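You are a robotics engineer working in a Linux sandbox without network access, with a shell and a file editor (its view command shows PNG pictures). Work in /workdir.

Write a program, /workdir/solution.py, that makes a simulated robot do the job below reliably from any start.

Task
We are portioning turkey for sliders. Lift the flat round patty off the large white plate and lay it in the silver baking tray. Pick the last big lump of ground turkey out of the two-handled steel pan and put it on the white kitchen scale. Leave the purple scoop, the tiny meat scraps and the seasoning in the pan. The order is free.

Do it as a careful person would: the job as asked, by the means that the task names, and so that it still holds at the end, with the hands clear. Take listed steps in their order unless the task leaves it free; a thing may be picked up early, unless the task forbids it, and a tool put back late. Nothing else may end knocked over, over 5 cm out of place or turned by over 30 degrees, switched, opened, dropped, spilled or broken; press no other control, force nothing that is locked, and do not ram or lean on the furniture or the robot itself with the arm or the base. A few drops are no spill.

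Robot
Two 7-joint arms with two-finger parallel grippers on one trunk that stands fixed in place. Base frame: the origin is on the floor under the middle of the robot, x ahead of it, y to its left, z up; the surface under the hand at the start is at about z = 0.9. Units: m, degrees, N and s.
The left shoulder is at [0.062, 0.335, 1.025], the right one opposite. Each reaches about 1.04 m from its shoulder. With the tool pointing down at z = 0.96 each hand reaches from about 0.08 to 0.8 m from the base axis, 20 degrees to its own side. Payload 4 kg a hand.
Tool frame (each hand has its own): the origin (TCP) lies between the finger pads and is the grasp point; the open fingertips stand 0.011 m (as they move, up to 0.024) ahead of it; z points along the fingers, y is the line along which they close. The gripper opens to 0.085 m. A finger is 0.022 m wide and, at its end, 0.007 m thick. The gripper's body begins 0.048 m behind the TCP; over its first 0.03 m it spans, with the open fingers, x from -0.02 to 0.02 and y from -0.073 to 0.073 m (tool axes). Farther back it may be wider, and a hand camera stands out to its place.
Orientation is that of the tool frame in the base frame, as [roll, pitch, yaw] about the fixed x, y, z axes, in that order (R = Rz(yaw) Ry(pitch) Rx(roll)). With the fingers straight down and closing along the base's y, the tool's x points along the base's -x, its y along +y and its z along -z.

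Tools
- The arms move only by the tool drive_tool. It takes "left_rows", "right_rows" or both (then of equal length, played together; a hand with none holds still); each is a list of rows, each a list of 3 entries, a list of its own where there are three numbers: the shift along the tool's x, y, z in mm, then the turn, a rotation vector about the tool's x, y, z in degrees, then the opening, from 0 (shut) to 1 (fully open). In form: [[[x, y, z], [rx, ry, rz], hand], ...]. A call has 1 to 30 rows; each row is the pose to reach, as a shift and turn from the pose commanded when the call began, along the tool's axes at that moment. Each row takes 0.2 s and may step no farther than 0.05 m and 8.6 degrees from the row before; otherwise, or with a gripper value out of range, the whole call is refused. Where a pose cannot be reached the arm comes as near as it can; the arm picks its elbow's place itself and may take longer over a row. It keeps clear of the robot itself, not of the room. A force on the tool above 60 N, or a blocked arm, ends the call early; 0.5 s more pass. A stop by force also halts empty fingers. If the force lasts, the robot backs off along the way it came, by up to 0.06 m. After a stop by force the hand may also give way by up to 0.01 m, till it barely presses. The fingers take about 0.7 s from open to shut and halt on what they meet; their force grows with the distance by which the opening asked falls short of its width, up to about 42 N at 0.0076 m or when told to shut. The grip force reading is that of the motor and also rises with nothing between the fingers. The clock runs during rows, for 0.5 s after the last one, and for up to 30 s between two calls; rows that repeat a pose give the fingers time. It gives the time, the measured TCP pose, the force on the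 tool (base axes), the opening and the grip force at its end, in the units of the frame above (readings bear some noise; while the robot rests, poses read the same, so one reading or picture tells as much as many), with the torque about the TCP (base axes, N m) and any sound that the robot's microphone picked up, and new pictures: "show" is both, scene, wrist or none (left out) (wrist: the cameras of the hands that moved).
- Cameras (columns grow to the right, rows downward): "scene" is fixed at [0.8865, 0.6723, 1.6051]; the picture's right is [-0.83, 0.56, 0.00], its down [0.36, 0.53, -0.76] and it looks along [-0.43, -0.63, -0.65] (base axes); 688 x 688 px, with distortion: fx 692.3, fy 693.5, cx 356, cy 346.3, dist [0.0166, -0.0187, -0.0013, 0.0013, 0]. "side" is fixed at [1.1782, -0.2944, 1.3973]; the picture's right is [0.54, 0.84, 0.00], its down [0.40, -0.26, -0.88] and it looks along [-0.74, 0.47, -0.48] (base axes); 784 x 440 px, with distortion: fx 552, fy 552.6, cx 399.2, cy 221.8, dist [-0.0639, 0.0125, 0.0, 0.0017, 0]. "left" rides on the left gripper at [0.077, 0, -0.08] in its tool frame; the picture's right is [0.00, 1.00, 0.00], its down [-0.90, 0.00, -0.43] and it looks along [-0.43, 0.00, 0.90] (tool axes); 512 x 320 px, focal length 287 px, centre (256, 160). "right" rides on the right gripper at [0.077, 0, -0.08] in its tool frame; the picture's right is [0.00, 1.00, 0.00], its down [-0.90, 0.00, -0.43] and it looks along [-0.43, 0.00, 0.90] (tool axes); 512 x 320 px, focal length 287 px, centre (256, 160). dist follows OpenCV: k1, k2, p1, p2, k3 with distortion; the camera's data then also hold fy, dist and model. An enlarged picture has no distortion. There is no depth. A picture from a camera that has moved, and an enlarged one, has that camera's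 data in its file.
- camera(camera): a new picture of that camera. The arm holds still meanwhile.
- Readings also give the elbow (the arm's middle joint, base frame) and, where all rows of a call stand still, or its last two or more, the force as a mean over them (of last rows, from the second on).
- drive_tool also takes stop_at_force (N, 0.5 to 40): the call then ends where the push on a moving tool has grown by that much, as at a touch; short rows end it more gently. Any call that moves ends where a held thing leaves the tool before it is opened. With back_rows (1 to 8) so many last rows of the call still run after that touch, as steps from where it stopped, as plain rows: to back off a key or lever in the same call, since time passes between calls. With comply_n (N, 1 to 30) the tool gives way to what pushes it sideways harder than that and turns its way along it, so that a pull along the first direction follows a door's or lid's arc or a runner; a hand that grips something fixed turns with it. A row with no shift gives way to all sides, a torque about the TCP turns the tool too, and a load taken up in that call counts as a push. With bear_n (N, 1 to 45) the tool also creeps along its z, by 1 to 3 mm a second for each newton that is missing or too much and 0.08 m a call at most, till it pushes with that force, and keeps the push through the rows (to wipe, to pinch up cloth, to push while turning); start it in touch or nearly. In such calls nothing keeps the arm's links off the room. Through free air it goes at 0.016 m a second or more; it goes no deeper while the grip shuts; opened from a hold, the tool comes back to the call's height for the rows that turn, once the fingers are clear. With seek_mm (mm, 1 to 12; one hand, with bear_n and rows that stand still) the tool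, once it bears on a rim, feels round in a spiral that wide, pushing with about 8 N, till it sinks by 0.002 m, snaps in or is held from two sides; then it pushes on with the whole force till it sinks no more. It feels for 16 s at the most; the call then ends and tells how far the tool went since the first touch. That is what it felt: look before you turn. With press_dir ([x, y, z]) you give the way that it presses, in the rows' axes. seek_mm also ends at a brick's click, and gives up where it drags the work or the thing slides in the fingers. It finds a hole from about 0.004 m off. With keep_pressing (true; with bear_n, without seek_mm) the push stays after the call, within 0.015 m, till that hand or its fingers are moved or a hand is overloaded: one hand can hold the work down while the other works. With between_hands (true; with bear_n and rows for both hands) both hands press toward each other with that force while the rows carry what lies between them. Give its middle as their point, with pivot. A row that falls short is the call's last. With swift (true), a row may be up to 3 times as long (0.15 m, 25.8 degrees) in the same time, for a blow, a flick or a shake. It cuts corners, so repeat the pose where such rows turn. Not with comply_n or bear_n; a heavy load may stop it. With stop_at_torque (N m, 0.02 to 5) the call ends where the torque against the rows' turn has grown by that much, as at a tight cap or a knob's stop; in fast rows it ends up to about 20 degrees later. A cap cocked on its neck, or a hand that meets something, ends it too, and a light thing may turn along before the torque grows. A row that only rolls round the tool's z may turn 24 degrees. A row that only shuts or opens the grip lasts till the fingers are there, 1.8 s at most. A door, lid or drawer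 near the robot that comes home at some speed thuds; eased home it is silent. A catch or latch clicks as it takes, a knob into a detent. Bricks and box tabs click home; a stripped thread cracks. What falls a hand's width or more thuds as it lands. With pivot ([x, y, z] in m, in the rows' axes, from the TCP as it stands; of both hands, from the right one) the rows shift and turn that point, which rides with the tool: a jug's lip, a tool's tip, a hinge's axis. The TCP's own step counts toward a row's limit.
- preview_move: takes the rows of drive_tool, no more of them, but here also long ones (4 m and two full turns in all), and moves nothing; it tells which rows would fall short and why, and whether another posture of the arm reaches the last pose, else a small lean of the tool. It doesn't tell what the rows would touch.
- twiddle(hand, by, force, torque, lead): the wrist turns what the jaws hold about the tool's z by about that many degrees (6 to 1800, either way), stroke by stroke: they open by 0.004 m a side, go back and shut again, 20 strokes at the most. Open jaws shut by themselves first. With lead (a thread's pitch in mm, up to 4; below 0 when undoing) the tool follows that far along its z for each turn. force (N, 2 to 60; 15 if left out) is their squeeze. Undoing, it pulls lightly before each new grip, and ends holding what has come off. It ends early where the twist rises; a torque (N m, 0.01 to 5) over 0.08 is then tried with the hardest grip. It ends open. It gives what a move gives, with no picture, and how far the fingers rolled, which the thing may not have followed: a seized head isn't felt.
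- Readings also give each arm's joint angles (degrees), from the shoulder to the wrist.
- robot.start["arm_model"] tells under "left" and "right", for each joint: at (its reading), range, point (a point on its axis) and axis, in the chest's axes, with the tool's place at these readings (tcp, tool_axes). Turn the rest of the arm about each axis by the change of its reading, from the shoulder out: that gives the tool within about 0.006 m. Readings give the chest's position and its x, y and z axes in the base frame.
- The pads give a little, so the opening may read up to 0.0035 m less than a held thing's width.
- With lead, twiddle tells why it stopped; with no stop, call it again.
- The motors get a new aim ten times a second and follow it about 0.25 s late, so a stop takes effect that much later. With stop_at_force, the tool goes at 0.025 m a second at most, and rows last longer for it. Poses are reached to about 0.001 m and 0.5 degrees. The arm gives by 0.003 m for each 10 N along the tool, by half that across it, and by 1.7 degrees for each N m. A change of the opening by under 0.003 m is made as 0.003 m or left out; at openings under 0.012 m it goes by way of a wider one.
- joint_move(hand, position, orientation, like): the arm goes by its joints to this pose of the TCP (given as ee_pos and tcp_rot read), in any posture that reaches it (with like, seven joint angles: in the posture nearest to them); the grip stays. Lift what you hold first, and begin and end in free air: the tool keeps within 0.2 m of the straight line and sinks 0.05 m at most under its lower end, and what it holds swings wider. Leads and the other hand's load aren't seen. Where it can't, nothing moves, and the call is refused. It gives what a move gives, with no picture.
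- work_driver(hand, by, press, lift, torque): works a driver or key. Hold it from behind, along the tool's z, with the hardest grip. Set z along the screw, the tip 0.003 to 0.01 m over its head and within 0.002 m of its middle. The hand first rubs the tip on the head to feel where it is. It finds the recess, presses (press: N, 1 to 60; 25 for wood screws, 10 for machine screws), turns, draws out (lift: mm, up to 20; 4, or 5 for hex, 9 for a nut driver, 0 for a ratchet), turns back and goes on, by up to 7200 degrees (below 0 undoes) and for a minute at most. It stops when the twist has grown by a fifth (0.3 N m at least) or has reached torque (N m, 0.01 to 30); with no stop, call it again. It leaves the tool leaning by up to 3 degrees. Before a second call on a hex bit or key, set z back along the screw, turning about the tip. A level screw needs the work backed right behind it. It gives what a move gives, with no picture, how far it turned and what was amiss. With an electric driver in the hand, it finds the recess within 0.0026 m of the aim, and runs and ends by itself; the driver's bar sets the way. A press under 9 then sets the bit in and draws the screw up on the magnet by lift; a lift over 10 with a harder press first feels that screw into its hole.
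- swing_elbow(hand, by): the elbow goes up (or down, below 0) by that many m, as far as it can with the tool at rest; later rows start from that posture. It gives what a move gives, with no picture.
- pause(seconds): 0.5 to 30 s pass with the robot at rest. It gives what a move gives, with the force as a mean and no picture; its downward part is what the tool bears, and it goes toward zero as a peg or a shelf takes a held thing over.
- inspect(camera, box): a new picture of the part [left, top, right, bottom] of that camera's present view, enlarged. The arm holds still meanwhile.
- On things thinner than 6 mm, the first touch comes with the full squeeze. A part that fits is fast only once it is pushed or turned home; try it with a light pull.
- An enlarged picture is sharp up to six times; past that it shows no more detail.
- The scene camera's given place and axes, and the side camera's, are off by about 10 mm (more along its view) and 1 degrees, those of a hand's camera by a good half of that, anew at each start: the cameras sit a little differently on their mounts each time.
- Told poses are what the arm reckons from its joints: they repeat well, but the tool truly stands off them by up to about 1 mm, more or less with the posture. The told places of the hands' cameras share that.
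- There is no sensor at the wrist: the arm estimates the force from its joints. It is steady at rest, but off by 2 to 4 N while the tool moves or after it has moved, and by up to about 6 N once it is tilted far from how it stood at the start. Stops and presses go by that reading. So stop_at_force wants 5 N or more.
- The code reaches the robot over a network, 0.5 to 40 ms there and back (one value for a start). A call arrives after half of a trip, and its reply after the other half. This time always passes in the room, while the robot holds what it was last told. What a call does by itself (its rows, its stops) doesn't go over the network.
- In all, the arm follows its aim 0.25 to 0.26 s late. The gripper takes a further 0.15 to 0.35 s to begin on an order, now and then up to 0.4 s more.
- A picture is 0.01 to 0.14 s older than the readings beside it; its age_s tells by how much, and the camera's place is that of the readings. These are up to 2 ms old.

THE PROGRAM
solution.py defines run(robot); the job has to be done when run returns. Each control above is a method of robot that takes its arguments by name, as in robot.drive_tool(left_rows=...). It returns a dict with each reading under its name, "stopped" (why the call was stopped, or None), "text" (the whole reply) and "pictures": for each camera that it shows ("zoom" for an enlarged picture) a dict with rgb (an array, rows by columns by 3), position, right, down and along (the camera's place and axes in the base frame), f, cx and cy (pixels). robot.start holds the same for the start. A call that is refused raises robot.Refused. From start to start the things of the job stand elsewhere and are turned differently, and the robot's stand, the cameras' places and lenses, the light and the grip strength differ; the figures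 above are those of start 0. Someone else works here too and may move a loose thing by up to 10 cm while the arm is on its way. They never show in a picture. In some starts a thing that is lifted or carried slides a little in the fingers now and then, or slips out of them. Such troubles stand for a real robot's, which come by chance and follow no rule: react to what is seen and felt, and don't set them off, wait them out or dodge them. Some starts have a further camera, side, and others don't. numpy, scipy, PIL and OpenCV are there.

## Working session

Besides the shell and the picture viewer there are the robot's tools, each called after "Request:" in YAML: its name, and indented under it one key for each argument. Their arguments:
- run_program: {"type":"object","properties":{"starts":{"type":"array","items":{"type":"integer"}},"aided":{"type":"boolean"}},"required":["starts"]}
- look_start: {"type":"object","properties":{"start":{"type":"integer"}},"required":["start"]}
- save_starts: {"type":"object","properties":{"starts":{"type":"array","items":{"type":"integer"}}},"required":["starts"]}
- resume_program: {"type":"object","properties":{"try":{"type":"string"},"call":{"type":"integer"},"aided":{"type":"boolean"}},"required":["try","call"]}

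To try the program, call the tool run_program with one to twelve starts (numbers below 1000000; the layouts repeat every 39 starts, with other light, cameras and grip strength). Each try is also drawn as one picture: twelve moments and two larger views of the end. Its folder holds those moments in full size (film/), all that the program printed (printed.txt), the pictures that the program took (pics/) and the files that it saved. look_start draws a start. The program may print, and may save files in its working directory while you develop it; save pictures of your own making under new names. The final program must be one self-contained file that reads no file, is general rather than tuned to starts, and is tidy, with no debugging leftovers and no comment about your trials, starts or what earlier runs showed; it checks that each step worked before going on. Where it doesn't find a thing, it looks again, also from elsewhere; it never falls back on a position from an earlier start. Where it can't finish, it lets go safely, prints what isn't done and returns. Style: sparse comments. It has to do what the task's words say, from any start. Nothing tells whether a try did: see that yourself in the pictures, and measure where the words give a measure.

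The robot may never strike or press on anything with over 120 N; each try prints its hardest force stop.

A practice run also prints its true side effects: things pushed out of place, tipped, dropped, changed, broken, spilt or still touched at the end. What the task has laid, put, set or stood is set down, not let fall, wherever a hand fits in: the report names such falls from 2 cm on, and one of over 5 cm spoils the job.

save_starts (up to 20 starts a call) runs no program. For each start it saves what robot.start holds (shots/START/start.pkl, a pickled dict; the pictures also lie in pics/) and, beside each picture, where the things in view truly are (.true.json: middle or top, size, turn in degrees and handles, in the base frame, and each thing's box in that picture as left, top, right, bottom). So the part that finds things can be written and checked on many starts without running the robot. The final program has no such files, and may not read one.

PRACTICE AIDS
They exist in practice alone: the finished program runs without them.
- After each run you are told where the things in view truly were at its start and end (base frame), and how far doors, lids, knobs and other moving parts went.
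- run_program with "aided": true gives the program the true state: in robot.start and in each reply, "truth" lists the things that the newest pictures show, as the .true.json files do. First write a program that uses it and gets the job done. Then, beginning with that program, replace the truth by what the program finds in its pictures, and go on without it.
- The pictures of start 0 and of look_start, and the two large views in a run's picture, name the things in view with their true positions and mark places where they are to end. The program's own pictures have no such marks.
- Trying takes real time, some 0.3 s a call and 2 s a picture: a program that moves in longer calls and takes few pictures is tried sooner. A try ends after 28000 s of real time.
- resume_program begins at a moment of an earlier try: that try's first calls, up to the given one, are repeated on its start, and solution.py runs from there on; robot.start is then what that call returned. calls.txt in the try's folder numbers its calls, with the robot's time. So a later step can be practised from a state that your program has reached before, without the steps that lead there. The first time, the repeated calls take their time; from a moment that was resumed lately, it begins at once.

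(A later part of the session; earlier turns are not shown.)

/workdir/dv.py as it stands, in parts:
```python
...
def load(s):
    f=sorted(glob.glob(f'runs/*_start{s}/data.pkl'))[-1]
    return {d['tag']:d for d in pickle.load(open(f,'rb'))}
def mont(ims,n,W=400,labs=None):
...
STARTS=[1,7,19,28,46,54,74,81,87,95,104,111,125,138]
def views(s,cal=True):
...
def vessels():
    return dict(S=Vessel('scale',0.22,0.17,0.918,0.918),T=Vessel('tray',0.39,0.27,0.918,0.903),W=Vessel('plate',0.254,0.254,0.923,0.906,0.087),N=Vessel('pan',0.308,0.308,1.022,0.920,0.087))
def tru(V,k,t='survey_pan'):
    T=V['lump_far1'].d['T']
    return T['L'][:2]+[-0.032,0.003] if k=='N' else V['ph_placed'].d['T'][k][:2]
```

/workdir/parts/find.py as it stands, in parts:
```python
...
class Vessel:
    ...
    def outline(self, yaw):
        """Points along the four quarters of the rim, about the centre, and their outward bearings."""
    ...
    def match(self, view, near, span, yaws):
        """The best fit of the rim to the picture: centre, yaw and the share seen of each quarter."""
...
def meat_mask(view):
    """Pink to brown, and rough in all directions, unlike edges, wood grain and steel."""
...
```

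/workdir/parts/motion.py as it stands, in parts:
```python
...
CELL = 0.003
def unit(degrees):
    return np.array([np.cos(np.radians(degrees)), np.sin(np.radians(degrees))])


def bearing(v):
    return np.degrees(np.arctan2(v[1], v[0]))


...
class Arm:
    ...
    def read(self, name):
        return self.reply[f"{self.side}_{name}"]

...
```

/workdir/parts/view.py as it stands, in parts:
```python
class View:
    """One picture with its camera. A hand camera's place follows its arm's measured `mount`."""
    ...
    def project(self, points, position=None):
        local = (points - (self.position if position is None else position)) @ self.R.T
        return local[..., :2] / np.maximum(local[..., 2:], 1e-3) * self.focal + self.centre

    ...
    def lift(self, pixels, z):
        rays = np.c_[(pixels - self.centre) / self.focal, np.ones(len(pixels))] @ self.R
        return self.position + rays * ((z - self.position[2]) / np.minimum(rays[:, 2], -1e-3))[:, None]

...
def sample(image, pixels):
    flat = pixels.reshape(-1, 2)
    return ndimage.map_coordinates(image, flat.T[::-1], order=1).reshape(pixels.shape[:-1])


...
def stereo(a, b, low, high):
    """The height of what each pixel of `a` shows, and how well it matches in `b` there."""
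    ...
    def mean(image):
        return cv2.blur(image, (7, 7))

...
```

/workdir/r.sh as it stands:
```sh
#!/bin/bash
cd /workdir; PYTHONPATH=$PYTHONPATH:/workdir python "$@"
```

View /tmp/m.png

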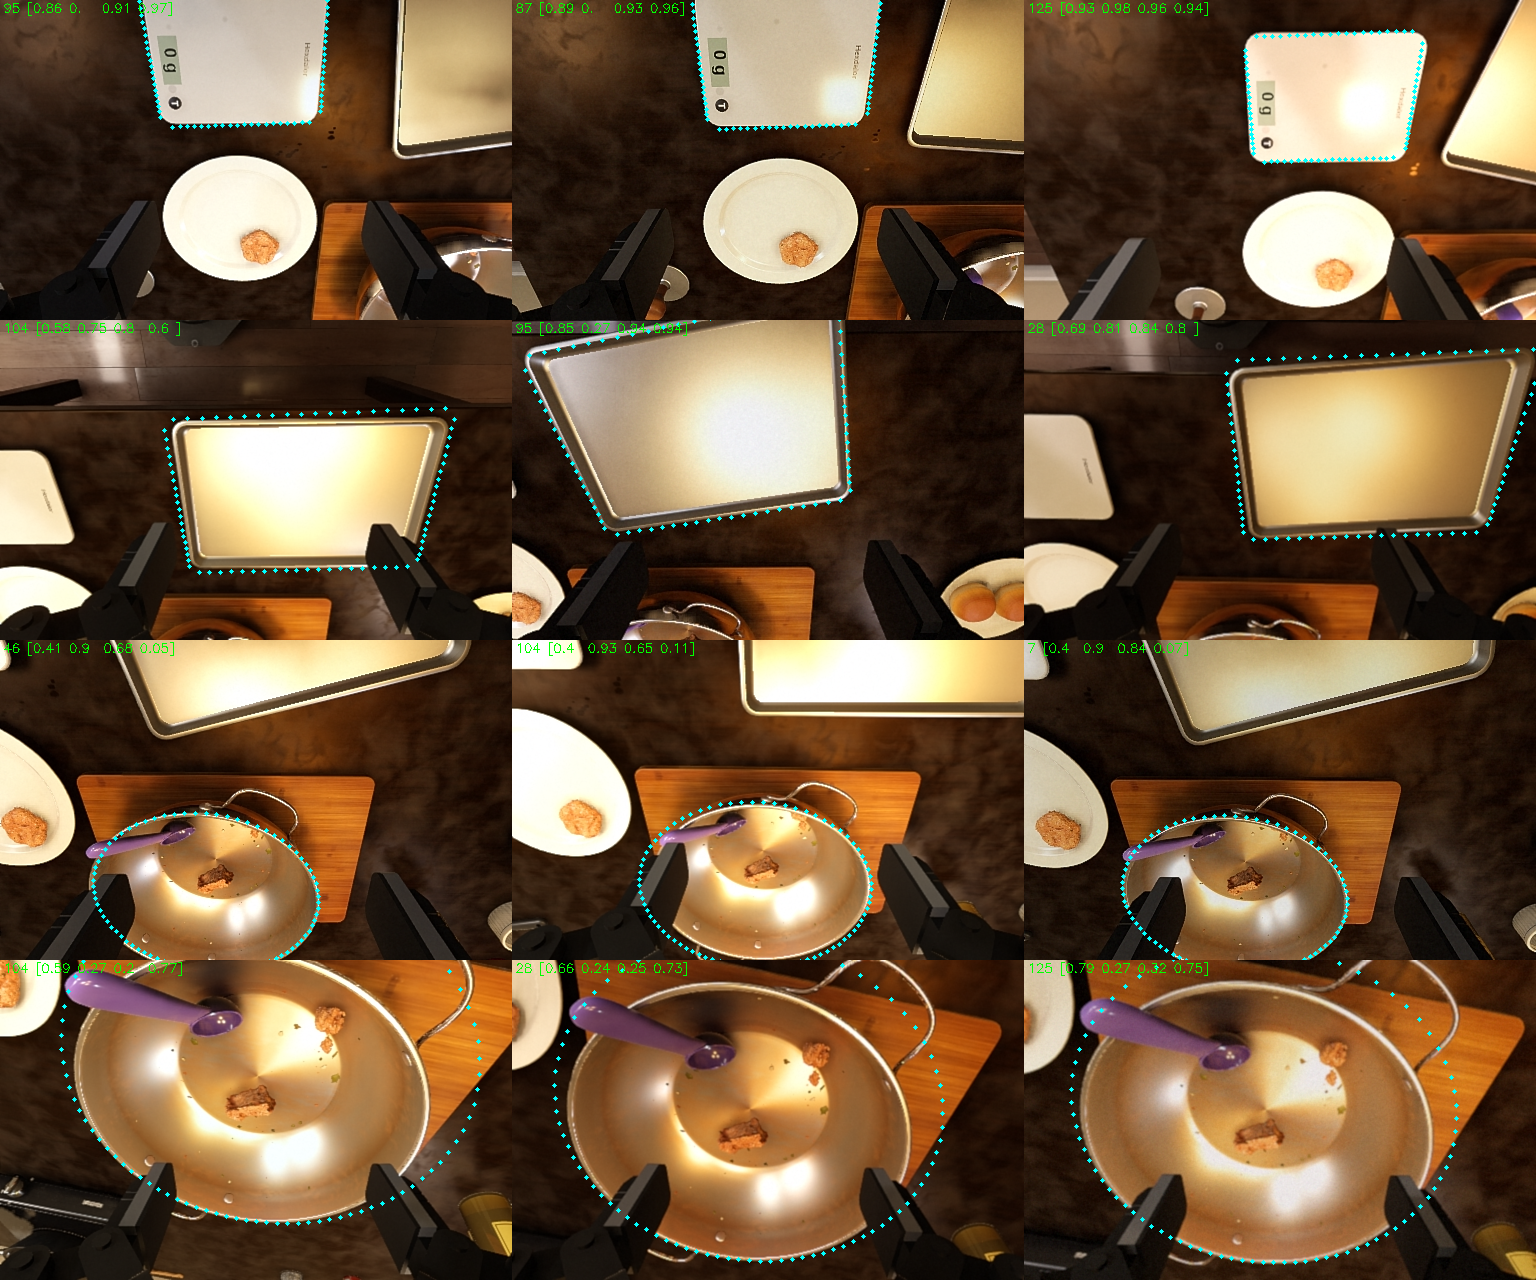

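```bash
cd /workdir && cat > /tmp/a.py <<'E'
from dv import *
import copy
for s in STARTS:
    V=views(s); Z=vessels(); row=[]
    for t,k in (('survey_l','T'),('survey_pan','N'),('lump_far1','N'),('survey_r','S'),('patty_far1','W')):
        v=V[t]; z=Z[k]; r0=z.rim; sc=[]; ds=np.arange(-0.03,0.031,0.003)
        yaw=z.match(v,tru(V,k),0.04,np.arange(0,180,2))[1]
        for dz in ds:
            z.rim=r0+dz; p,_,q=z.match(v,tru(V,k),0.04,[yaw]); sc.append(q.mean())
        z.rim=r0; sc=np.array(sc); w=np.maximum(sc-0.9*sc.max(),0)
        e=z.match(v,tru(V,k),0.04,[yaw])[0]-tru(V,k)
        row.append(f'{k} dz{1000*(w@ds)/w.sum():4.0f} {sc.max():.2f} e{e[0]*1000:3.0f},{e[1]*1000:3.0f}')
    print(f'{s:3d}',*[f'{np.round((c[0]-CAMERA_MOUNT)*1000).astype(int)} {c[1]:.0f}'.ljust(17) for c in V['cal']],' | '.join(row))
E
./r.sh /tmp/a.py
```

```text
  1 [-6  5  7] 25     [-4  4  6] 40     T dz -12 0.92 e  0, -6 | N dz  -4 0.87 e -6, -6 | N dz  -3 0.70 e -3, -3 | S dz  -2 0.98 e -6,  0 | W dz  -1 0.98 e -3,  0
  7 [ 7 -4  4] 41     [2 3 1] 41        T dz -11 0.91 e  3,  0 | N dz  -1 0.57 e -3,  0 | N dz  -2 0.74 e  0,  0 | S dz  -2 0.98 e -3, -3 | W dz  -1 0.98 e -3,  0
 19 [-3  1  9] 20     [ 5 -2  5] 48     T dz -11 0.96 e  0, -3 | N dz  -4 0.86 e -6, -3 | N dz  -4 0.71 e -6, -3 | S dz  -4 0.98 e  0,  0 | W dz  -1 0.98 e  0,  0
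 28 [  3   2 -10] 5   [-1 -3  3] 4      T dz -12 0.90 e  0,  3 | N dz  -3 0.84 e -6,  0 | N dz  -6 0.79 e -6,  3 | S dz  -4 0.98 e -3,  3 | W dz  -2 0.99 e -3,  3
 46 [-2  2 13] 36     [ 0 -7 -7] 43     T dz -17 0.94 e -3,  0 | N dz  -3 0.57 e -6,  0 | N dz  -4 0.73 e -3,  0 | S dz  -3 0.98 e  3,  6 | W dz  -1 0.95 e  3,  6
 54 [ 0 -2 -3] 30     [5 3 1] 38        T dz  -8 0.89 e  0, -3 | N dz  -1 0.62 e -6, -3 | N dz  -3 0.70 e -3, -3 | S dz  -1 0.98 e  0,  0 | W dz  -0 0.98 e  0,  0
 74 [ 3 -2  4] 35     [  1  -1 -11] 47  T dz  -9 0.89 e  0,  0 | N dz  -2 0.59 e -6, -3 | N dz  -3 0.74 e -3,  0 | S dz  -3 0.98 e  0,  0 | W dz  -2 0.95 e  0,  0
 81 [-4  1  4] 17     [ 1 -2  4] 27     T dz  -8 0.89 e  3,  3 | N dz  -1 0.85 e -3,  0 | N dz  -3 0.72 e  0,  3 | S dz   0 0.98 e  3,  0 | W dz   1 0.98 e  3,  0
 87 [-2 -4  4] 22     [-1 -3 -3] 51     T dz -18 0.94 e  6,  0 | N dz   0 0.87 e  0,  0 | N dz  -1 0.59 e  0,  0 | S dz -10 0.73 e  6,  0 | W dz  -2 0.97 e  0,  3
 95 [-1  5  4] 13     [-3 -2 -5] 49     T dz -20 0.82 e  3, -3 | N dz  -2 0.86 e -3,  0 | N dz  -3 0.65 e  0,  0 | S dz -10 0.72 e  3,  3 | W dz  -2 0.97 e  0,  6
104 [  2  -7 -11] 40  [ 0 -4  6] 35     T dz -11 0.89 e -6,  0 | N dz  -6 0.73 e -9,  0 | N dz  -4 0.68 e -6, -3 | S dz   0 0.98 e  0,  3 | W dz   0 0.98 e  0,  3
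111 [-7  2 11] 25     [ 1 -1  7] 14     T dz -10 0.93 e -3, -3 | N dz  -4 0.85 e -6, -3 | N dz  -4 0.69 e -6, -3 | S dz  -4 0.98 e  3, -3 | W dz  -0 0.98 e  3, -3
125 [ 3 -2 -5] 23     [ 1  2 12] 30     T dz -11 0.96 e -3,  6 | N dz  -4 0.86 e -6,  3 | N dz  -6 0.80 e -6,  3 | S dz  -3 0.98 e -3,  0 | W dz  -2 0.98 e -3,  0
138 [ 2  0 -4] 31     [-1 -4  0] 40     T dz  -8 0.90 e  0,  0 | N dz  -2 0.64 e -6,  0 | N dz  -3 0.70 e -3,  0 | S dz  -2 0.98 e  0,  3 | W dz  -2 0.98 e  0,  3
```

```bash
cd /workdir && cat >> parts/find.py <<'E'


class Piece:
    """A piece of meat, as the points of its surface that the camera saw."""

    def __init__(self, points):
        self.points = points
        footprint = np.unique(np.rint(points[:, :2] / 0.001), axis=0) * 0.001
        self.top = np.percentile(points[:, 2], 95)
        across, along = np.linalg.eigh(np.cov(footprint.T))[1].T
        low, high = np.percentile(footprint @ np.c_[across, along], [2, 98], axis=0)
        self.width, self.length = high - low
        self.centre = np.c_[across, along] @ (low + high) / 2
        self.across = bearing(across)


def find_pieces(a, b, ground):
    heights, match = stereo(a, b, COUNTER - 0.02, COUNTER + 0.1)
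    rows, columns = np.nonzero(meat_mask(a) & (match > 0.55))
    points = a.lift(np.c_[columns, rows], heights[rows, columns])
    points = points[points[:, 2] > ground(points[:, :2]) + 0.006]
    if not len(points):
        return []
    cells = tuple(((points - points.min(axis=0)) / [CELL, CELL, 2 * CELL]).astype(int).T)
    count = np.zeros(np.max(cells, axis=1) + 1, np.int16)
    np.add.at(count, cells, 1)
    labels = ndimage.label(count > 1, np.ones((3, 3, 3)))[0][cells]
    return [Piece(points[labels == k]) for k in np.nonzero(np.bincount(labels) > 80)[0] if k]
E
sed -i 's/^CELL = .*/COUNTER = 0.9\n&/' parts/motion.py
sed -i "s/'scale',0.22,0.17/'scale',0.218,0.168/; s/'tray',0.39,0.27/'tray',0.38,0.26/; s/'pan',0.308,0.308/'pan',0.304,0.304/" dv.py
cat >> dv.py <<'E'
def mkground(V):
    pan=tru(V,'N'); pl=tru(V,'W')
    def ground(xy):
        r=np.linalg.norm(xy-pan,axis=-1); q=np.linalg.norm(xy-pl,axis=-1)
        return np.maximum(np.interp(r,[0.087,0.152],[0.92,1.022],right=0.9),np.interp(q,[0.087,0.127],[0.906,0.923],right=0.9))
    return ground
E
cat > /tmp/a.py <<'E'
from dv import *
import time
for t,k in (('lump_far','L'),('lump_near','L'),('patty_far','P'),('patty_near','P')):
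  print(t)
  for s in STARTS:
    V=views(s); t0=time.time(); P=find_pieces(V[t+'-1'],V[t+'1'],mkground(V)); dt=time.time()-t0; T=V[t+'1'].d['T'][k]
    P.sort(key=lambda p:np.linalg.norm(p.centre-T[:2]))
    f=lambda p:f'({(p.centre[0]-T[0])*1000:.0f},{(p.centre[1]-T[1])*1000:.0f}) {p.length*1000:.0f}x{p.width*1000:.0f} top{p.top*1000:.0f} n{len(p.points)}'
    print(f'{s:4d}',f(P[0]),f'a{P[0].across%180:.0f}','|',*[f(p) for p in P[1:] if p.length>0.028 and p.width>0.008])
print(dt)
E
./r.sh /tmp/a.py
```

```text
lump_far
   1 (2,-10) 68x30 top956 n1171 a34 | (-53,231) 63x23 top919 n484 (-103,229) 36x19 top917 n292
   7 (-2,-1) 64x35 top959 n1371 a20 | (-79,-274) 44x17 top926 n924
  19 (6,-6) 68x40 top958 n1209 a44 | (-184,83) 31x14 top917 n228 (-139,200) 41x13 top917 n222 (-77,233) 87x24 top918 n970 (-182,176) 35x10 top938 n175
  28 (-3,-0) 61x39 top964 n1019 a31 | (-43,234) 65x13 top922 n410 (-117,236) 44x12 top922 n412
  46 (4,-6) 69x34 top956 n1276 a36 | (-77,-268) 32x15 top922 n342
  54 (3,-6) 69x42 top959 n1338 a30 | (-104,-28) 32x18 top950 n231 (-64,215) 99x17 top923 n463 (-75,-281) 43x18 top923 n691
  74 (-6,-9) 68x55 top962 n1610 a33 | (-46,209) 64x8 top989 n173 (-80,-273) 41x18 top925 n577
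  81 (3,-3) 71x40 top958 n1045 a35 | (-52,238) 51x18 top919 n343 (-112,235) 34x23 top920 n256
  87 (4,-2) 65x40 top961 n1413 a34 | (-100,-21) 30x11 top940 n201 (-95,-183) 29x15 top929 n173 (-92,221) 111x43 top958 n1266 (-160,198) 45x15 top925 n267
  95 (6,-3) 66x39 top956 n1160 a43 | (-147,-186) 32x14 top922 n415 (-79,234) 118x23 top916 n1193 (-160,191) 50x19 top937 n340
 104 (4,-3) 67x37 top955 n1119 a36 | (-100,-26) 32x9 top944 n94 (-76,217) 111x23 top922 n637 (-83,-281) 54x15 top917 n497
 111 (-0,-4) 64x45 top958 n1196 a33 | (-81,219) 79x59 top972 n998
 125 (3,2) 71x41 top958 n1069 a35 | (-117,140) 29x9 top971 n102 (-79,235) 98x20 top923 n857
 138 (-1,-9) 70x41 top959 n1320 a37 | (-72,215) 107x26 top931 n610
lump_near
   1 (4,-6) 59x35 top958 n4073 a39 |
   7 (1,-2) 57x32 top959 n3456 a36 |
  19 (2,-4) 60x26 top958 n3630 a40 |
  28 (1,-4) 60x34 top956 n2928 a31 |
  46 (1,-2) 60x32 top959 n4042 a35 |
  54 (3,-4) 59x31 top958 n3322 a35 |
  74 (-1,-6) 61x39 top958 n3863 a36 |
  81 (4,-3) 58x30 top958 n3653 a36 |
  87 (1,2) 61x35 top959 n4010 a46 |
  95 (3,-0) 55x32 top958 n3326 a43 |
 104 (4,-6) 59x29 top959 n3456 a35 |
 111 (5,-1) 60x30 top956 n3811 a41 |
 125 (2,-0) 55x31 top956 n2923 a39 |
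 138 (2,-3) 57x31 top958 n3220 a34 |
patty_far
   1 (-7,1) 59x58 top923 n2650 a109 |
   7 (-6,-1) 59x57 top925 n2470 a122 | (-27,111) 134x11 top919 n1017
  19 (-5,0) 59x56 top926 n2557 a171 | (74,12) 85x13 top926 n311 (22,75) 29x9 top925 n134 (-25,115) 134x18 top917 n1494 (-112,85) 49x12 top923 n285 (-166,33) 64x9 top928 n383
  28 (-7,4) 60x59 top925 n2689 a119 | (-33,117) 122x13 top919 n916
  46 (-0,4) 60x58 top925 n2473 a98 | (-34,116) 103x9 top923 n856 (-173,34) 35x18 top926 n222
  54 (-1,-0) 60x56 top922 n2186 a113 | (-22,115) 146x10 top917 n1257 (-99,92) 29x9 top919 n197
  74 (-4,-1) 57x56 top925 n2335 a120 | (-36,112) 117x11 top920 n1023
  81 (-3,-0) 60x57 top925 n2545 a125 |
  87 (-4,0) 60x57 top926 n2477 a117 | (-37,112) 115x11 top922 n1336
  95 (-4,2) 58x57 top923 n2400 a165 | (-38,118) 112x15 top917 n1038
 104 (-3,1) 59x56 top925 n2567 a149 |
 111 (-1,-1) 59x58 top922 n2586 a128 | (-24,114) 132x15 top914 n884
 125 (-6,1) 59x55 top922 n2492 a115 | (44,55) 48x12 top923 n204 (83,-20) 40x16 top917 n127 (65,-89) 39x13 top920 n95 (-2,115) 106x9 top914 n749
 138 (-3,1) 58x57 top923 n2411 a150 | (-29,113) 49x13 top916 n400
patty_near
   1 (2,4) 61x59 top925 n8258 a98 |
   7 (2,3) 60x58 top925 n7711 a98 |
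  19 (1,2) 61x58 top923 n7502 a106 | (-47,112) 98x9 top914 n1693
  28 (1,1) 61x57 top923 n5316 a82 |
  46 (2,0) 62x57 top925 n7434 a95 |
  54 (2,3) 60x58 top923 n7551 a105 |
  74 (1,0) 59x56 top923 n6208 a74 |
  81 (1,1) 60x57 top923 n7676 a87 |
  87 (1,1) 60x56 top923 n7337 a95 | (-46,115) 97x12 top916 n1541
  95 (1,2) 60x56 top923 n6707 a88 | (-46,115) 95x12 top916 n1156
 104 (1,1) 61x58 top925 n8326 a89 |
 111 (0,1) 59x56 top923 n7424 a80 |
 125 (3,4) 60x59 top925 n8552 a104 |
 138 (3,2) 60x58 top925 n7972 a112 |
0.4055516719818115
```

```bash
cd /workdir && cat > /tmp/a.py <<'E'
from dv import *
ims=[];labs=[]
for s in (1,19,74,87,95,111):
  for t,k in (('lump_far','L'),('lump_near','L')):
    V=views(s); P=find_pieces(V[t+'-1'],V[t+'1'],mkground(V)); T=V[t+'1'].d['T'][k]
    p=min(P,key=lambda p:np.linalg.norm(p.centre-T[:2])).points; p=p[np.argsort(p[:,2])]
    im=np.zeros((250,400,3),np.uint8); col=cv2.applyColorMap(np.clip((p[:,2]-0.92)/0.045*255,0,255).astype(np.uint8),cv2.COLORMAP_JET)[:,0,::-1]
    for q,c in zip(p,col): cv2.circle(im,(int(200+(q[0]-T[0])*2800),int(125-(q[1]-T[1])*2800)),1,c.tolist(),-1)
    d=unit(112)*100; cv2.line(im,(int(200+d[0]),int(125-d[1])),(int(200-d[0]),int(125+d[1])),(255,255,255),1)
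    ims.append(im); labs.append(f'{s} {t}')
mont(ims,4,400,labs)
E
./r.sh /tmp/a.py
```

```text
(no output)
```

View /tmp/m.png

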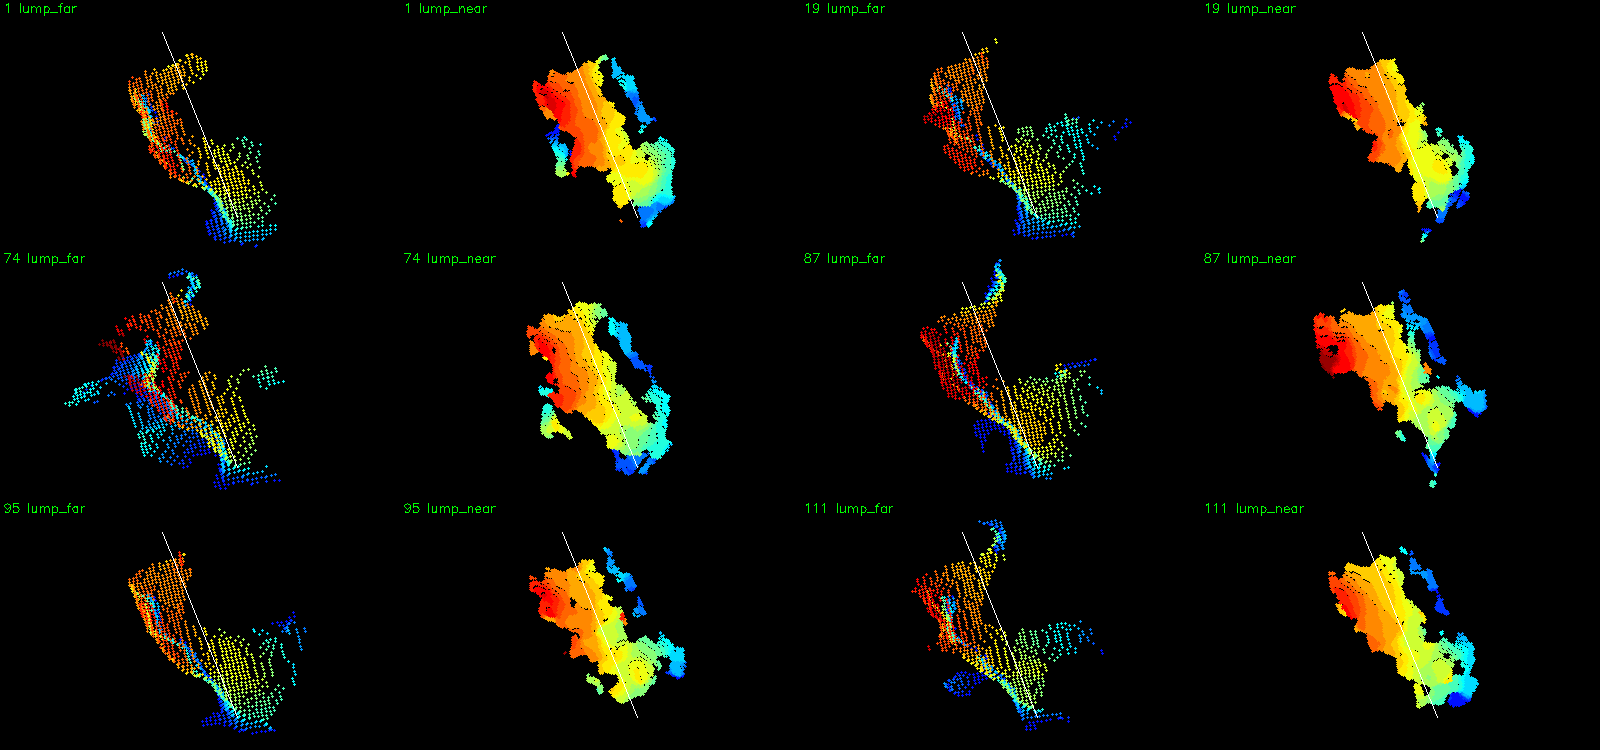

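```bash
cd /workdir && python - <<'E'
s=open('parts/find.py').read()
a=s.index('class Piece')
s=s[:a]+'''class Piece:
    """A piece of meat, from the points of its surface; `across` is the bearing of its narrowest width."""

    def __init__(self, points):
        self.points, self.top = points, np.percentile(points[:, 2], 95)
        footprint = np.unique(np.rint(points[:, :2] / 0.0015), axis=0) * 0.0015
        bearings = np.arange(0, 180, 3)
        low, high = np.percentile(footprint @ unit(bearings), [2, 98], axis=0)
        narrow = np.argmin(ndimage.gaussian_filter1d(high - low, 2, mode="wrap"))
        pair = [narrow, (narrow + len(bearings) // 2) % len(bearings)]
        self.across = bearings[narrow]
        self.width, self.length = (high - low)[pair] + 0.004
        self.centre = unit(bearings[pair]) @ (low + high)[pair] / 2


def find_pieces(a, b, ground):
    heights, match = stereo(a, b, COUNTER - 0.02, COUNTER + 0.1)
    rows, columns = np.nonzero(ndimage.binary_erosion(meat_mask(a), iterations=ER) & (match > MT))
    points = a.lift(np.c_[columns, rows], heights[rows, columns])
    points = points[(points[:, 2] > ground(points[:, :2]) + 0.006) & sample(meat_mask(b), b.project(points))]
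    if not len(points):
        return []
    cells = tuple(((points - points.min(axis=0)) / [CELL, CELL, 2 * CELL]).astype(int).T)
    count = np.zeros(np.max(cells, axis=1) + 1, np.int16)
    np.add.at(count, cells, 1)
    labels = ndimage.label(count > 1, np.ones((3, 3, 3)))[0][cells]
    return [Piece(points[labels == k]) for k in np.nonzero(np.bincount(labels) > 80)[0] if k]
'''
open('parts/find.py','w').write(s)
E
sed -i 's/np.interp(r,\[0.087,0.152\],\[0.92,1.022\],right=0.9)/np.interp(r,[0.087,0.152,0.16,0.161,0.29],[0.92,1.022,1.022,0.916,0.916],right=0.9)/' dv.py
cat > /tmp/a.py <<'E'
import dv
from dv import *
import time,sys
VS={s:views(s) for s in STARTS}
st=dv.stereo; C={}
def cs(a,b,l,h):
    if id(a) not in C: C[id(a)]=st(a,b,l,h)
    return C[id(a)]
dv.stereo=cs
for dv.ER,dv.MT in ((1,0.55),(2,0.55),(2,0.7),(3,0.7),(1,0.8)):
 print(dv.ER,dv.MT)
 for t,k in (('lump_far','L'),('lump_near','L'),('patty_far','P'),('patty_near','P')):
  R=[];F=[]
  for s in STARTS:
    V=VS[s]; P=find_pieces(V[t+'-1'],V[t+'1'],mkground(V)); TT=V[t+'1'].d['T']; T=TT[k]
    P.sort(key=lambda p:np.linalg.norm(p.centre-T[:2])); p=P[0]
    R.append([*(p.centre-T[:2])*1000,p.length*1000,p.width*1000,p.top*1000,p.across])
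    F+=[f'{p.length*1000:.0f}x{p.width*1000:.0f}' for p in P[1:] if p.length>0.035 and p.width>0.012 and np.linalg.norm(p.centre-TT['P'][:2])>0.04]
  R=np.array(R); print('  ',t,*[f'{a:.0f}..{b:.0f}' for a,b in zip(R.min(0),R.max(0))],F)
E
./r.sh /tmp/a.py
```

```text
1 0.55
   lump_far -9..6 -9..5 59..73 36..50 956..964 18..48 []
   lump_near -2..4 -5..-0 56..61 30..41 956..959 30..42 []
   patty_far -8..-0 -6..2 60..63 48..56 922..926 81..105 []
   patty_near 0..3 -5..1 63..67 43..56 923..926 84..105 []
2 0.55
   lump_far -6..5 -9..5 59..70 36..47 956..964 15..48 []
   lump_near -1..4 -5..-0 55..60 29..40 956..959 27..39 []
   patty_far -8..-0 -6..2 59..62 48..55 922..926 81..108 []
   patty_near 0..3 -5..1 62..65 42..55 923..925 81..105 []
2 0.7
   lump_far -8..5 -10..2 58..72 32..46 956..965 15..45 []
   lump_near -3..3 -5..0 54..60 26..38 956..959 33..45 []
   patty_far -8..-1 -6..2 59..62 47..56 922..926 81..108 []
   patty_near -3..4 -4..2 60..66 34..55 923..925 78..108 []
3 0.7
   lump_far -12..4 -9..2 58..69 34..49 956..965 15..45 []
   lump_near -1..3 -6..0 53..60 26..32 956..959 36..45 []
   patty_far -9..-1 -5..3 57..60 47..55 922..926 84..111 []
   patty_near -3..4 -4..2 60..64 34..54 923..926 75..108 []
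1 0.8
   lump_far -9..1 -12..1 59..75 27..46 956..965 18..33 []
   lump_near -9..8 -12..9 31..62 19..33 953..959 6..48 []
   patty_far -8..-1 -6..3 60..63 48..55 922..926 84..102 ['79x13']
   patty_near -11..12 -7..7 16..66 11..52 922..925 12..117 []
```

```bash
cd /workdir && python - <<'E'
s=open('parts/find.py').read()
s=s.replace("""    points = points[(points[:, 2] > ground(points[:, :2]) + 0.006) & sample(meat_mask(b), b.project(points))]
""","""    in_both = sample(meat_mask(b).astype(float), b.project(points)) > 0.5
    points = points[in_both & (points[:, 2] > ground(points[:, :2]) + 0.006)]
""")
open('parts/find.py','w').write(s)
E
sed -i 's/((1,0.55),(2,0.55),(2,0.7),(3,0.7),(1,0.8))/((1,0.5),(2,0.4),(2,0.5),(2,0.6),(3,0.5),(4,0.5))/' /tmp/a.py; ./r.sh /tmp/a.py
```

```text
1 0.5
   lump_far -9..6 -9..4 64..74 38..51 956..962 18..48 []
   lump_near -1..4 -5..-0 58..61 30..42 956..959 27..39 []
   patty_far -8..0 -6..2 59..63 49..57 922..926 81..102 ['45x20', '38x18', '39x20']
   patty_near 0..3 -5..1 63..66 49..55 923..926 84..105 []
2 0.4
   lump_far -4..5 -6..4 60..71 36..50 956..964 15..48 []
   lump_near 1..4 -6..-1 57..60 32..37 956..959 30..36 []
   patty_far -8..-0 -6..2 59..62 48..57 922..926 81..108 ['43x18']
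   patty_near 0..3 -5..1 62..66 48..55 923..926 84..105 []
2 0.5
   lump_far -4..5 -6..5 63..71 37..50 956..964 15..48 []
   lump_near 1..4 -6..-1 57..60 29..37 956..959 30..39 []
   patty_far -8..-0 -6..2 59..62 48..56 922..926 84..108 ['43x18']
   patty_near 0..4 -5..1 62..65 48..55 923..926 84..105 []
2 0.6
   lump_far -6..5 -9..4 60..71 36..49 956..964 15..48 []
   lump_near -1..4 -5..0 54..60 28..40 956..959 27..42 []
   patty_far -8..-0 -6..2 59..62 48..56 922..926 84..108 []
   patty_near 0..3 -5..1 62..65 42..55 923..925 81..105 []
3 0.5
   lump_far -6..5 -8..5 62..70 36..49 956..964 15..48 []
   lump_near -0..4 -6..-1 56..59 29..34 956..959 30..39 []
   patty_far -9..-1 -5..2 57..60 48..55 922..926 84..108 []
   patty_near 1..4 -4..2 61..64 43..55 923..926 84..105 []
4 0.5
   lump_far -6..3 -6..6 59..69 34..45 956..964 15..48 []
   lump_near -1..3 -7..-1 55..58 27..33 956..959 30..39 []
   patty_far -9..-2 -5..3 56..59 47..54 922..926 84..144 []
   patty_near 1..4 -4..2 59..63 46..54 923..926 84..105 []
```

```bash
cd /workdir && sed -i 's/np.interp(r,\[0.087,0.152,0.16,0.161,0.29\],\[0.92,1.022,1.022,0.916,0.916\],right=0.9)/np.interp(r,[0.087,0.152,0.16],[0.92,1.022,1.022],right=0.9)/' dv.py; sed -i 's/((1,0.5),(2,0.4),(2,0.5),(2,0.6),(3,0.5),(4,0.5))/((2,0.5),(3,0.5),(4,0.5))/' /tmp/a.py; ./r.sh /tmp/a.py
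```

```text
2 0.5
   lump_far -6..5 -9..2 63..71 37..48 956..964 15..45 ['45x17', '76x20', '46x13', '36x15', '115x40', '117x20', '43x17', '82x15']
   lump_near 1..4 -6..-1 58..60 29..37 956..959 30..39 []
   patty_far -8..-1 -2..3 58..62 56..60 922..926 72..150 ['50x13', '136x16', '51x15', '43x18', '127x13', '108x13', '117x15']
   patty_near 1..4 1..4 61..64 59..61 923..925 75..141 ['99x12', '98x14', '61x12', '97x12']
3 0.5
   lump_far -4..5 -5..6 62..70 34..51 956..964 21..51 ['75x19', '44x15', '115x31', '114x19', '42x16', '82x13']
   lump_near -0..4 -6..-1 56..59 29..34 956..959 30..39 []
   patty_far -9..-2 -2..4 56..60 54..58 922..926 78..153 ['137x17', '52x13', '47x12']
   patty_near 1..4 1..4 60..64 58..60 923..925 75..135 ['95x12']
4 0.5
   lump_far -7..3 -7..4 59..67 35..45 956..964 12..48 ['73x18', '47x16', '61x13', '111x18', '37x16', '79x13', '36x15']
   lump_near -1..3 -7..-1 55..58 27..33 956..959 30..39 []
   patty_far -10..-2 -2..3 55..58 53..56 922..926 78..162 []
   patty_near 2..4 1..5 59..62 54..59 923..925 69..135 []
```

```bash
cd /workdir && sed -i 's/iterations=ER/iterations=3/; s/match > MT/match > 0.5/' parts/find.py && cat > /tmp/a.py <<'E'
from dv import *
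import json
out=[]
for s in range(39):
    st=pickle.load(open(f'shots/{s}/start.pkl','rb')); seen={}
    for f in glob.glob(f'shots/{s}/pics/*.true.json'):
        t=json.load(open(f)); t=t['things'] if isinstance(t,dict) else t
        for x in t: seen[x['name']]=x
    v=View(st['pictures']['scene']); Z=vessels(); im=v.rgb.copy(); lab=f'{s}'
    for k,n in (('T','baking tray'),('S','kitchen scale')):
        z=Z[k]; c=np.array(seen[n]['centre'][:2]); y0=seen[n]['yaw']+(90 if k=='S' else 0)
        p,yaw,q=z.match(v,c,0.14,y0+np.arange(-20,21,4)); e=(p-c)*1000
        lab+=f' {k}{q.mean():.2f}({e[0]:.0f},{e[1]:.0f})'
        pts=z.outline(yaw)[0]+p
        for u in v.project(np.c_[pts,np.full(80,z.rim)]): cv2.circle(im,tuple(np.rint(u).astype(int).tolist()),3,(0,255,255),-1)
        if k=='T': sc=q.mean()
    out.append((sc,im,lab)); print(lab,end=' | ')
out.sort(key=lambda o:o[0])
mont([o[1] for o in out[:12]],4,480,[o[2] for o in out[:12]])
E
./r.sh /tmp/a.py
```

```text
0 T0.91(6,-6) S0.98(9,0) | 1 T0.82(-6,9) S0.97(-9,6) | 2 T0.90(-9,12) S0.97(-9,24) | 3 T0.54(-12,15) S0.96(-12,12) | 4 T0.91(0,-6) S0.98(0,0) | 5 T0.85(15,6) S0.95(18,3) | 6 T0.88(15,18) S0.94(-3,-3) | 7 T0.95(0,-18) S0.98(3,-9) | 8 T0.93(30,0) S0.98(24,6) | 9 T0.88(15,-3) S0.98(12,3) | 10 T0.89(3,0) S0.98(6,3) | 11 T0.84(21,-9) S0.93(18,-30) | 12 T0.87(-15,-15) S0.98(-15,-6) | 13 T0.87(6,24) S0.96(6,33) | 14 T0.88(9,-36) S0.98(6,-30) | 15 T0.94(12,3) S0.97(15,12) | 16 T0.87(-15,3) S0.97(-21,9) | 17 T0.84(-6,0) S0.96(-21,-15) | 18 T0.93(33,12) S0.97(33,24) | 19 T0.78(-9,15) S0.91(-33,-12) | 20 T0.94(6,3) S0.97(6,18) | 21 T0.95(3,0) S0.98(6,9) | 22 T0.94(-12,6) S0.95(-24,-9) | 23 T0.84(-9,0) S0.96(-18,0) | 24 T0.88(-3,0) S0.97(-3,3) | 25 T0.96(21,3) S0.98(24,12) | 26 T0.92(12,6) S0.97(9,21) | 27 T0.63(-24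,6) S0.96(-9,6) | 28 T0.86(3,-24) S0.98(12,-18) | 29 T0.89(27,-18) S0.98(21,-15) | 30 T0.86(-6,12) S0.98(-18,15) | 31 T0.87(6,-12) S0.94(9,-9) | 32 T0.83(-6,-9) S0.90(-15,-36) | 33 T0.88(9,-6) S0.98(-3,-6) | 34 T0.83(15,-9) S0.92(15,-12) | 35 T0.84(-6,-3) S0.95(-15,-15) | 36 T0.92(-6,3) S0.98(-6,12) | 37 T0.90(-15,-6) S0.98(-3,3) | 38 T0.94(6,12) S0.99(3,18) | 
```

View /tmp/m.png

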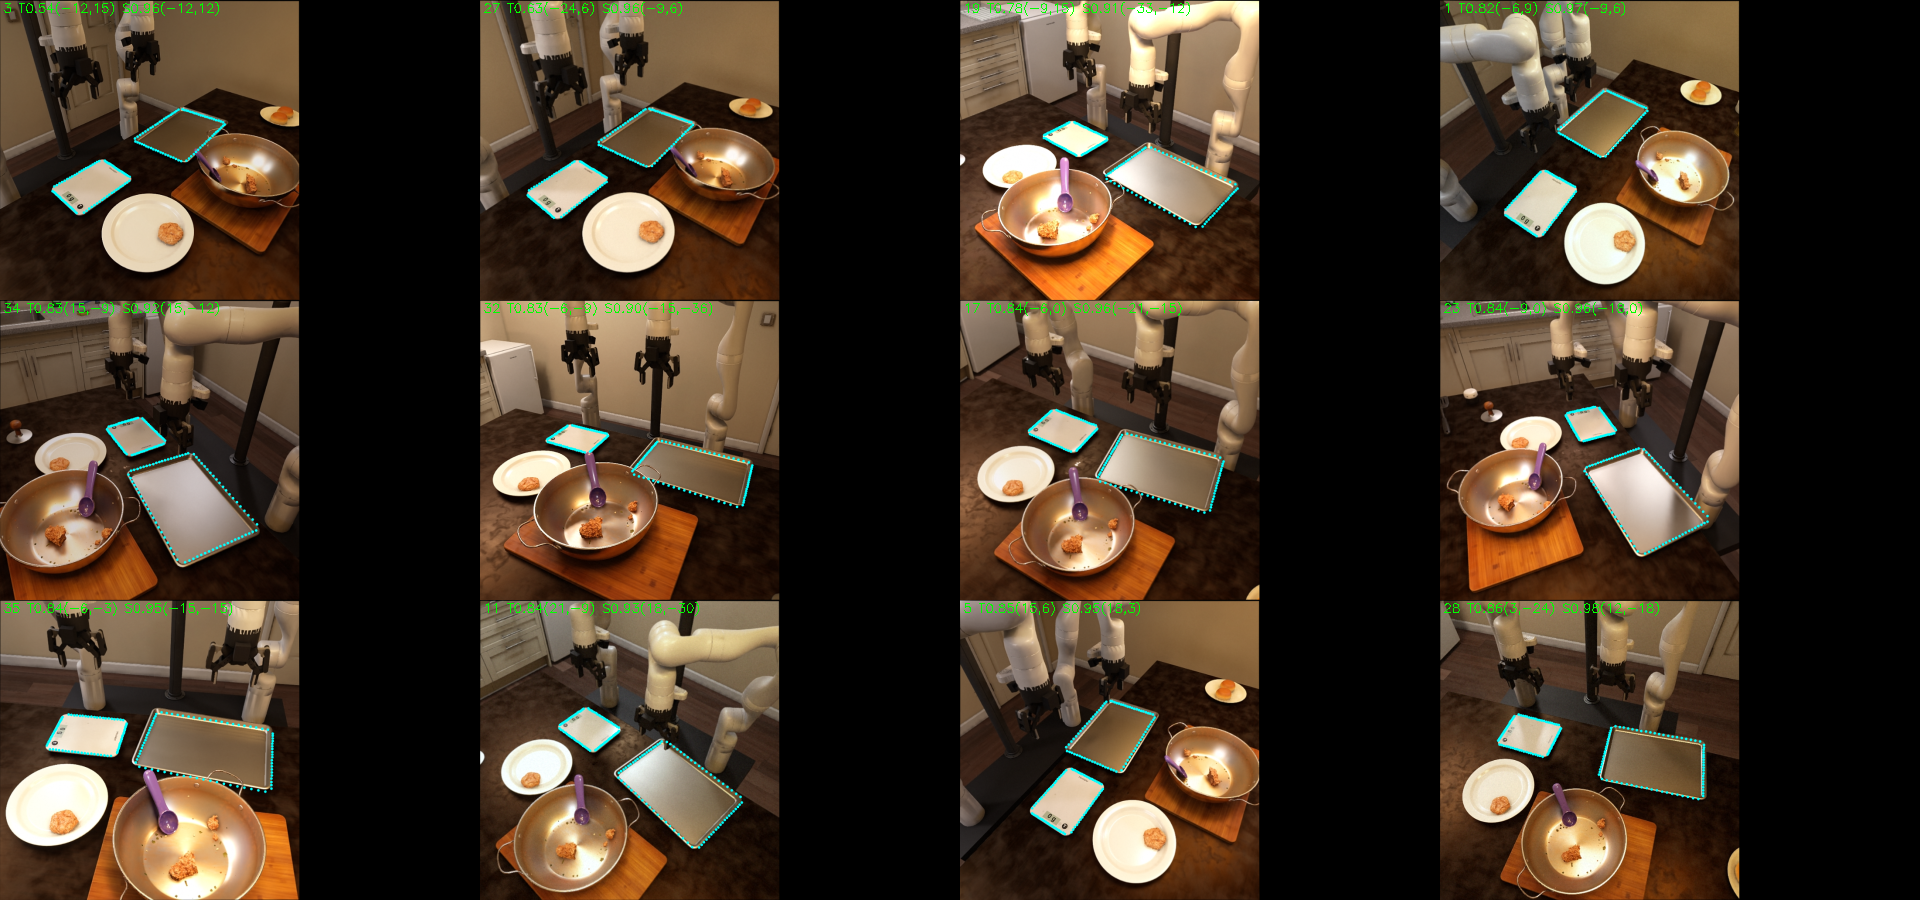

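```bash
cd /workdir && cat > /tmp/a.py <<'E'
from dv import *
import json,time
R={}
for s in range(39):
    st=pickle.load(open(f'shots/{s}/start.pkl','rb')); seen={}
    for f in glob.glob(f'shots/{s}/pics/*.true.json'):
        t=json.load(open(f)); t=t['things'] if isinstance(t,dict) else t
        for x in t: seen[x['name']]=x
    v=View(st['pictures']['scene']); Z=vessels(); L=np.array(seen['ground turkey lump']['centre'][:2])
    for k,c in (('T',seen['baking tray']['centre'][:2]),('S',seen['kitchen scale']['centre'][:2]),('N',L+[-0.032,0.003]),('W',L+[-0.143,-0.331])):
        z=Z[k]; t0=time.time()
        p,yaw,q=z.match(v,np.array([0.55,0.0]),0.5,np.arange(0,180,4)); e=np.linalg.norm(p-c)*1000
        R.setdefault(k,[]).append((e,q.mean(),time.time()-t0,s))
for k,r in R.items():
    r=np.array(r); ok=r[:,0]<50; print(k,ok.sum(),r[ok,0].max(),np.sort(r[ok,1])[:4].round(2),r[~ok].round(2),r[:,2].mean())
E
./r.sh /tmp/a.py
```

```text
T 39 37.65634076752548 [0.54 0.67 0.8  0.81] [] 0.20507178551111466
S 39 40.60788100849393 [0.92 0.93 0.94 0.94] [] 0.18274862949664777
N 39 33.13608305156177 [0.49 0.49 0.51 0.52] [] 0.0921777395101694
W 39 37.44329045369812 [0.73 0.73 0.75 0.76] [] 0.08192240886199169
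```

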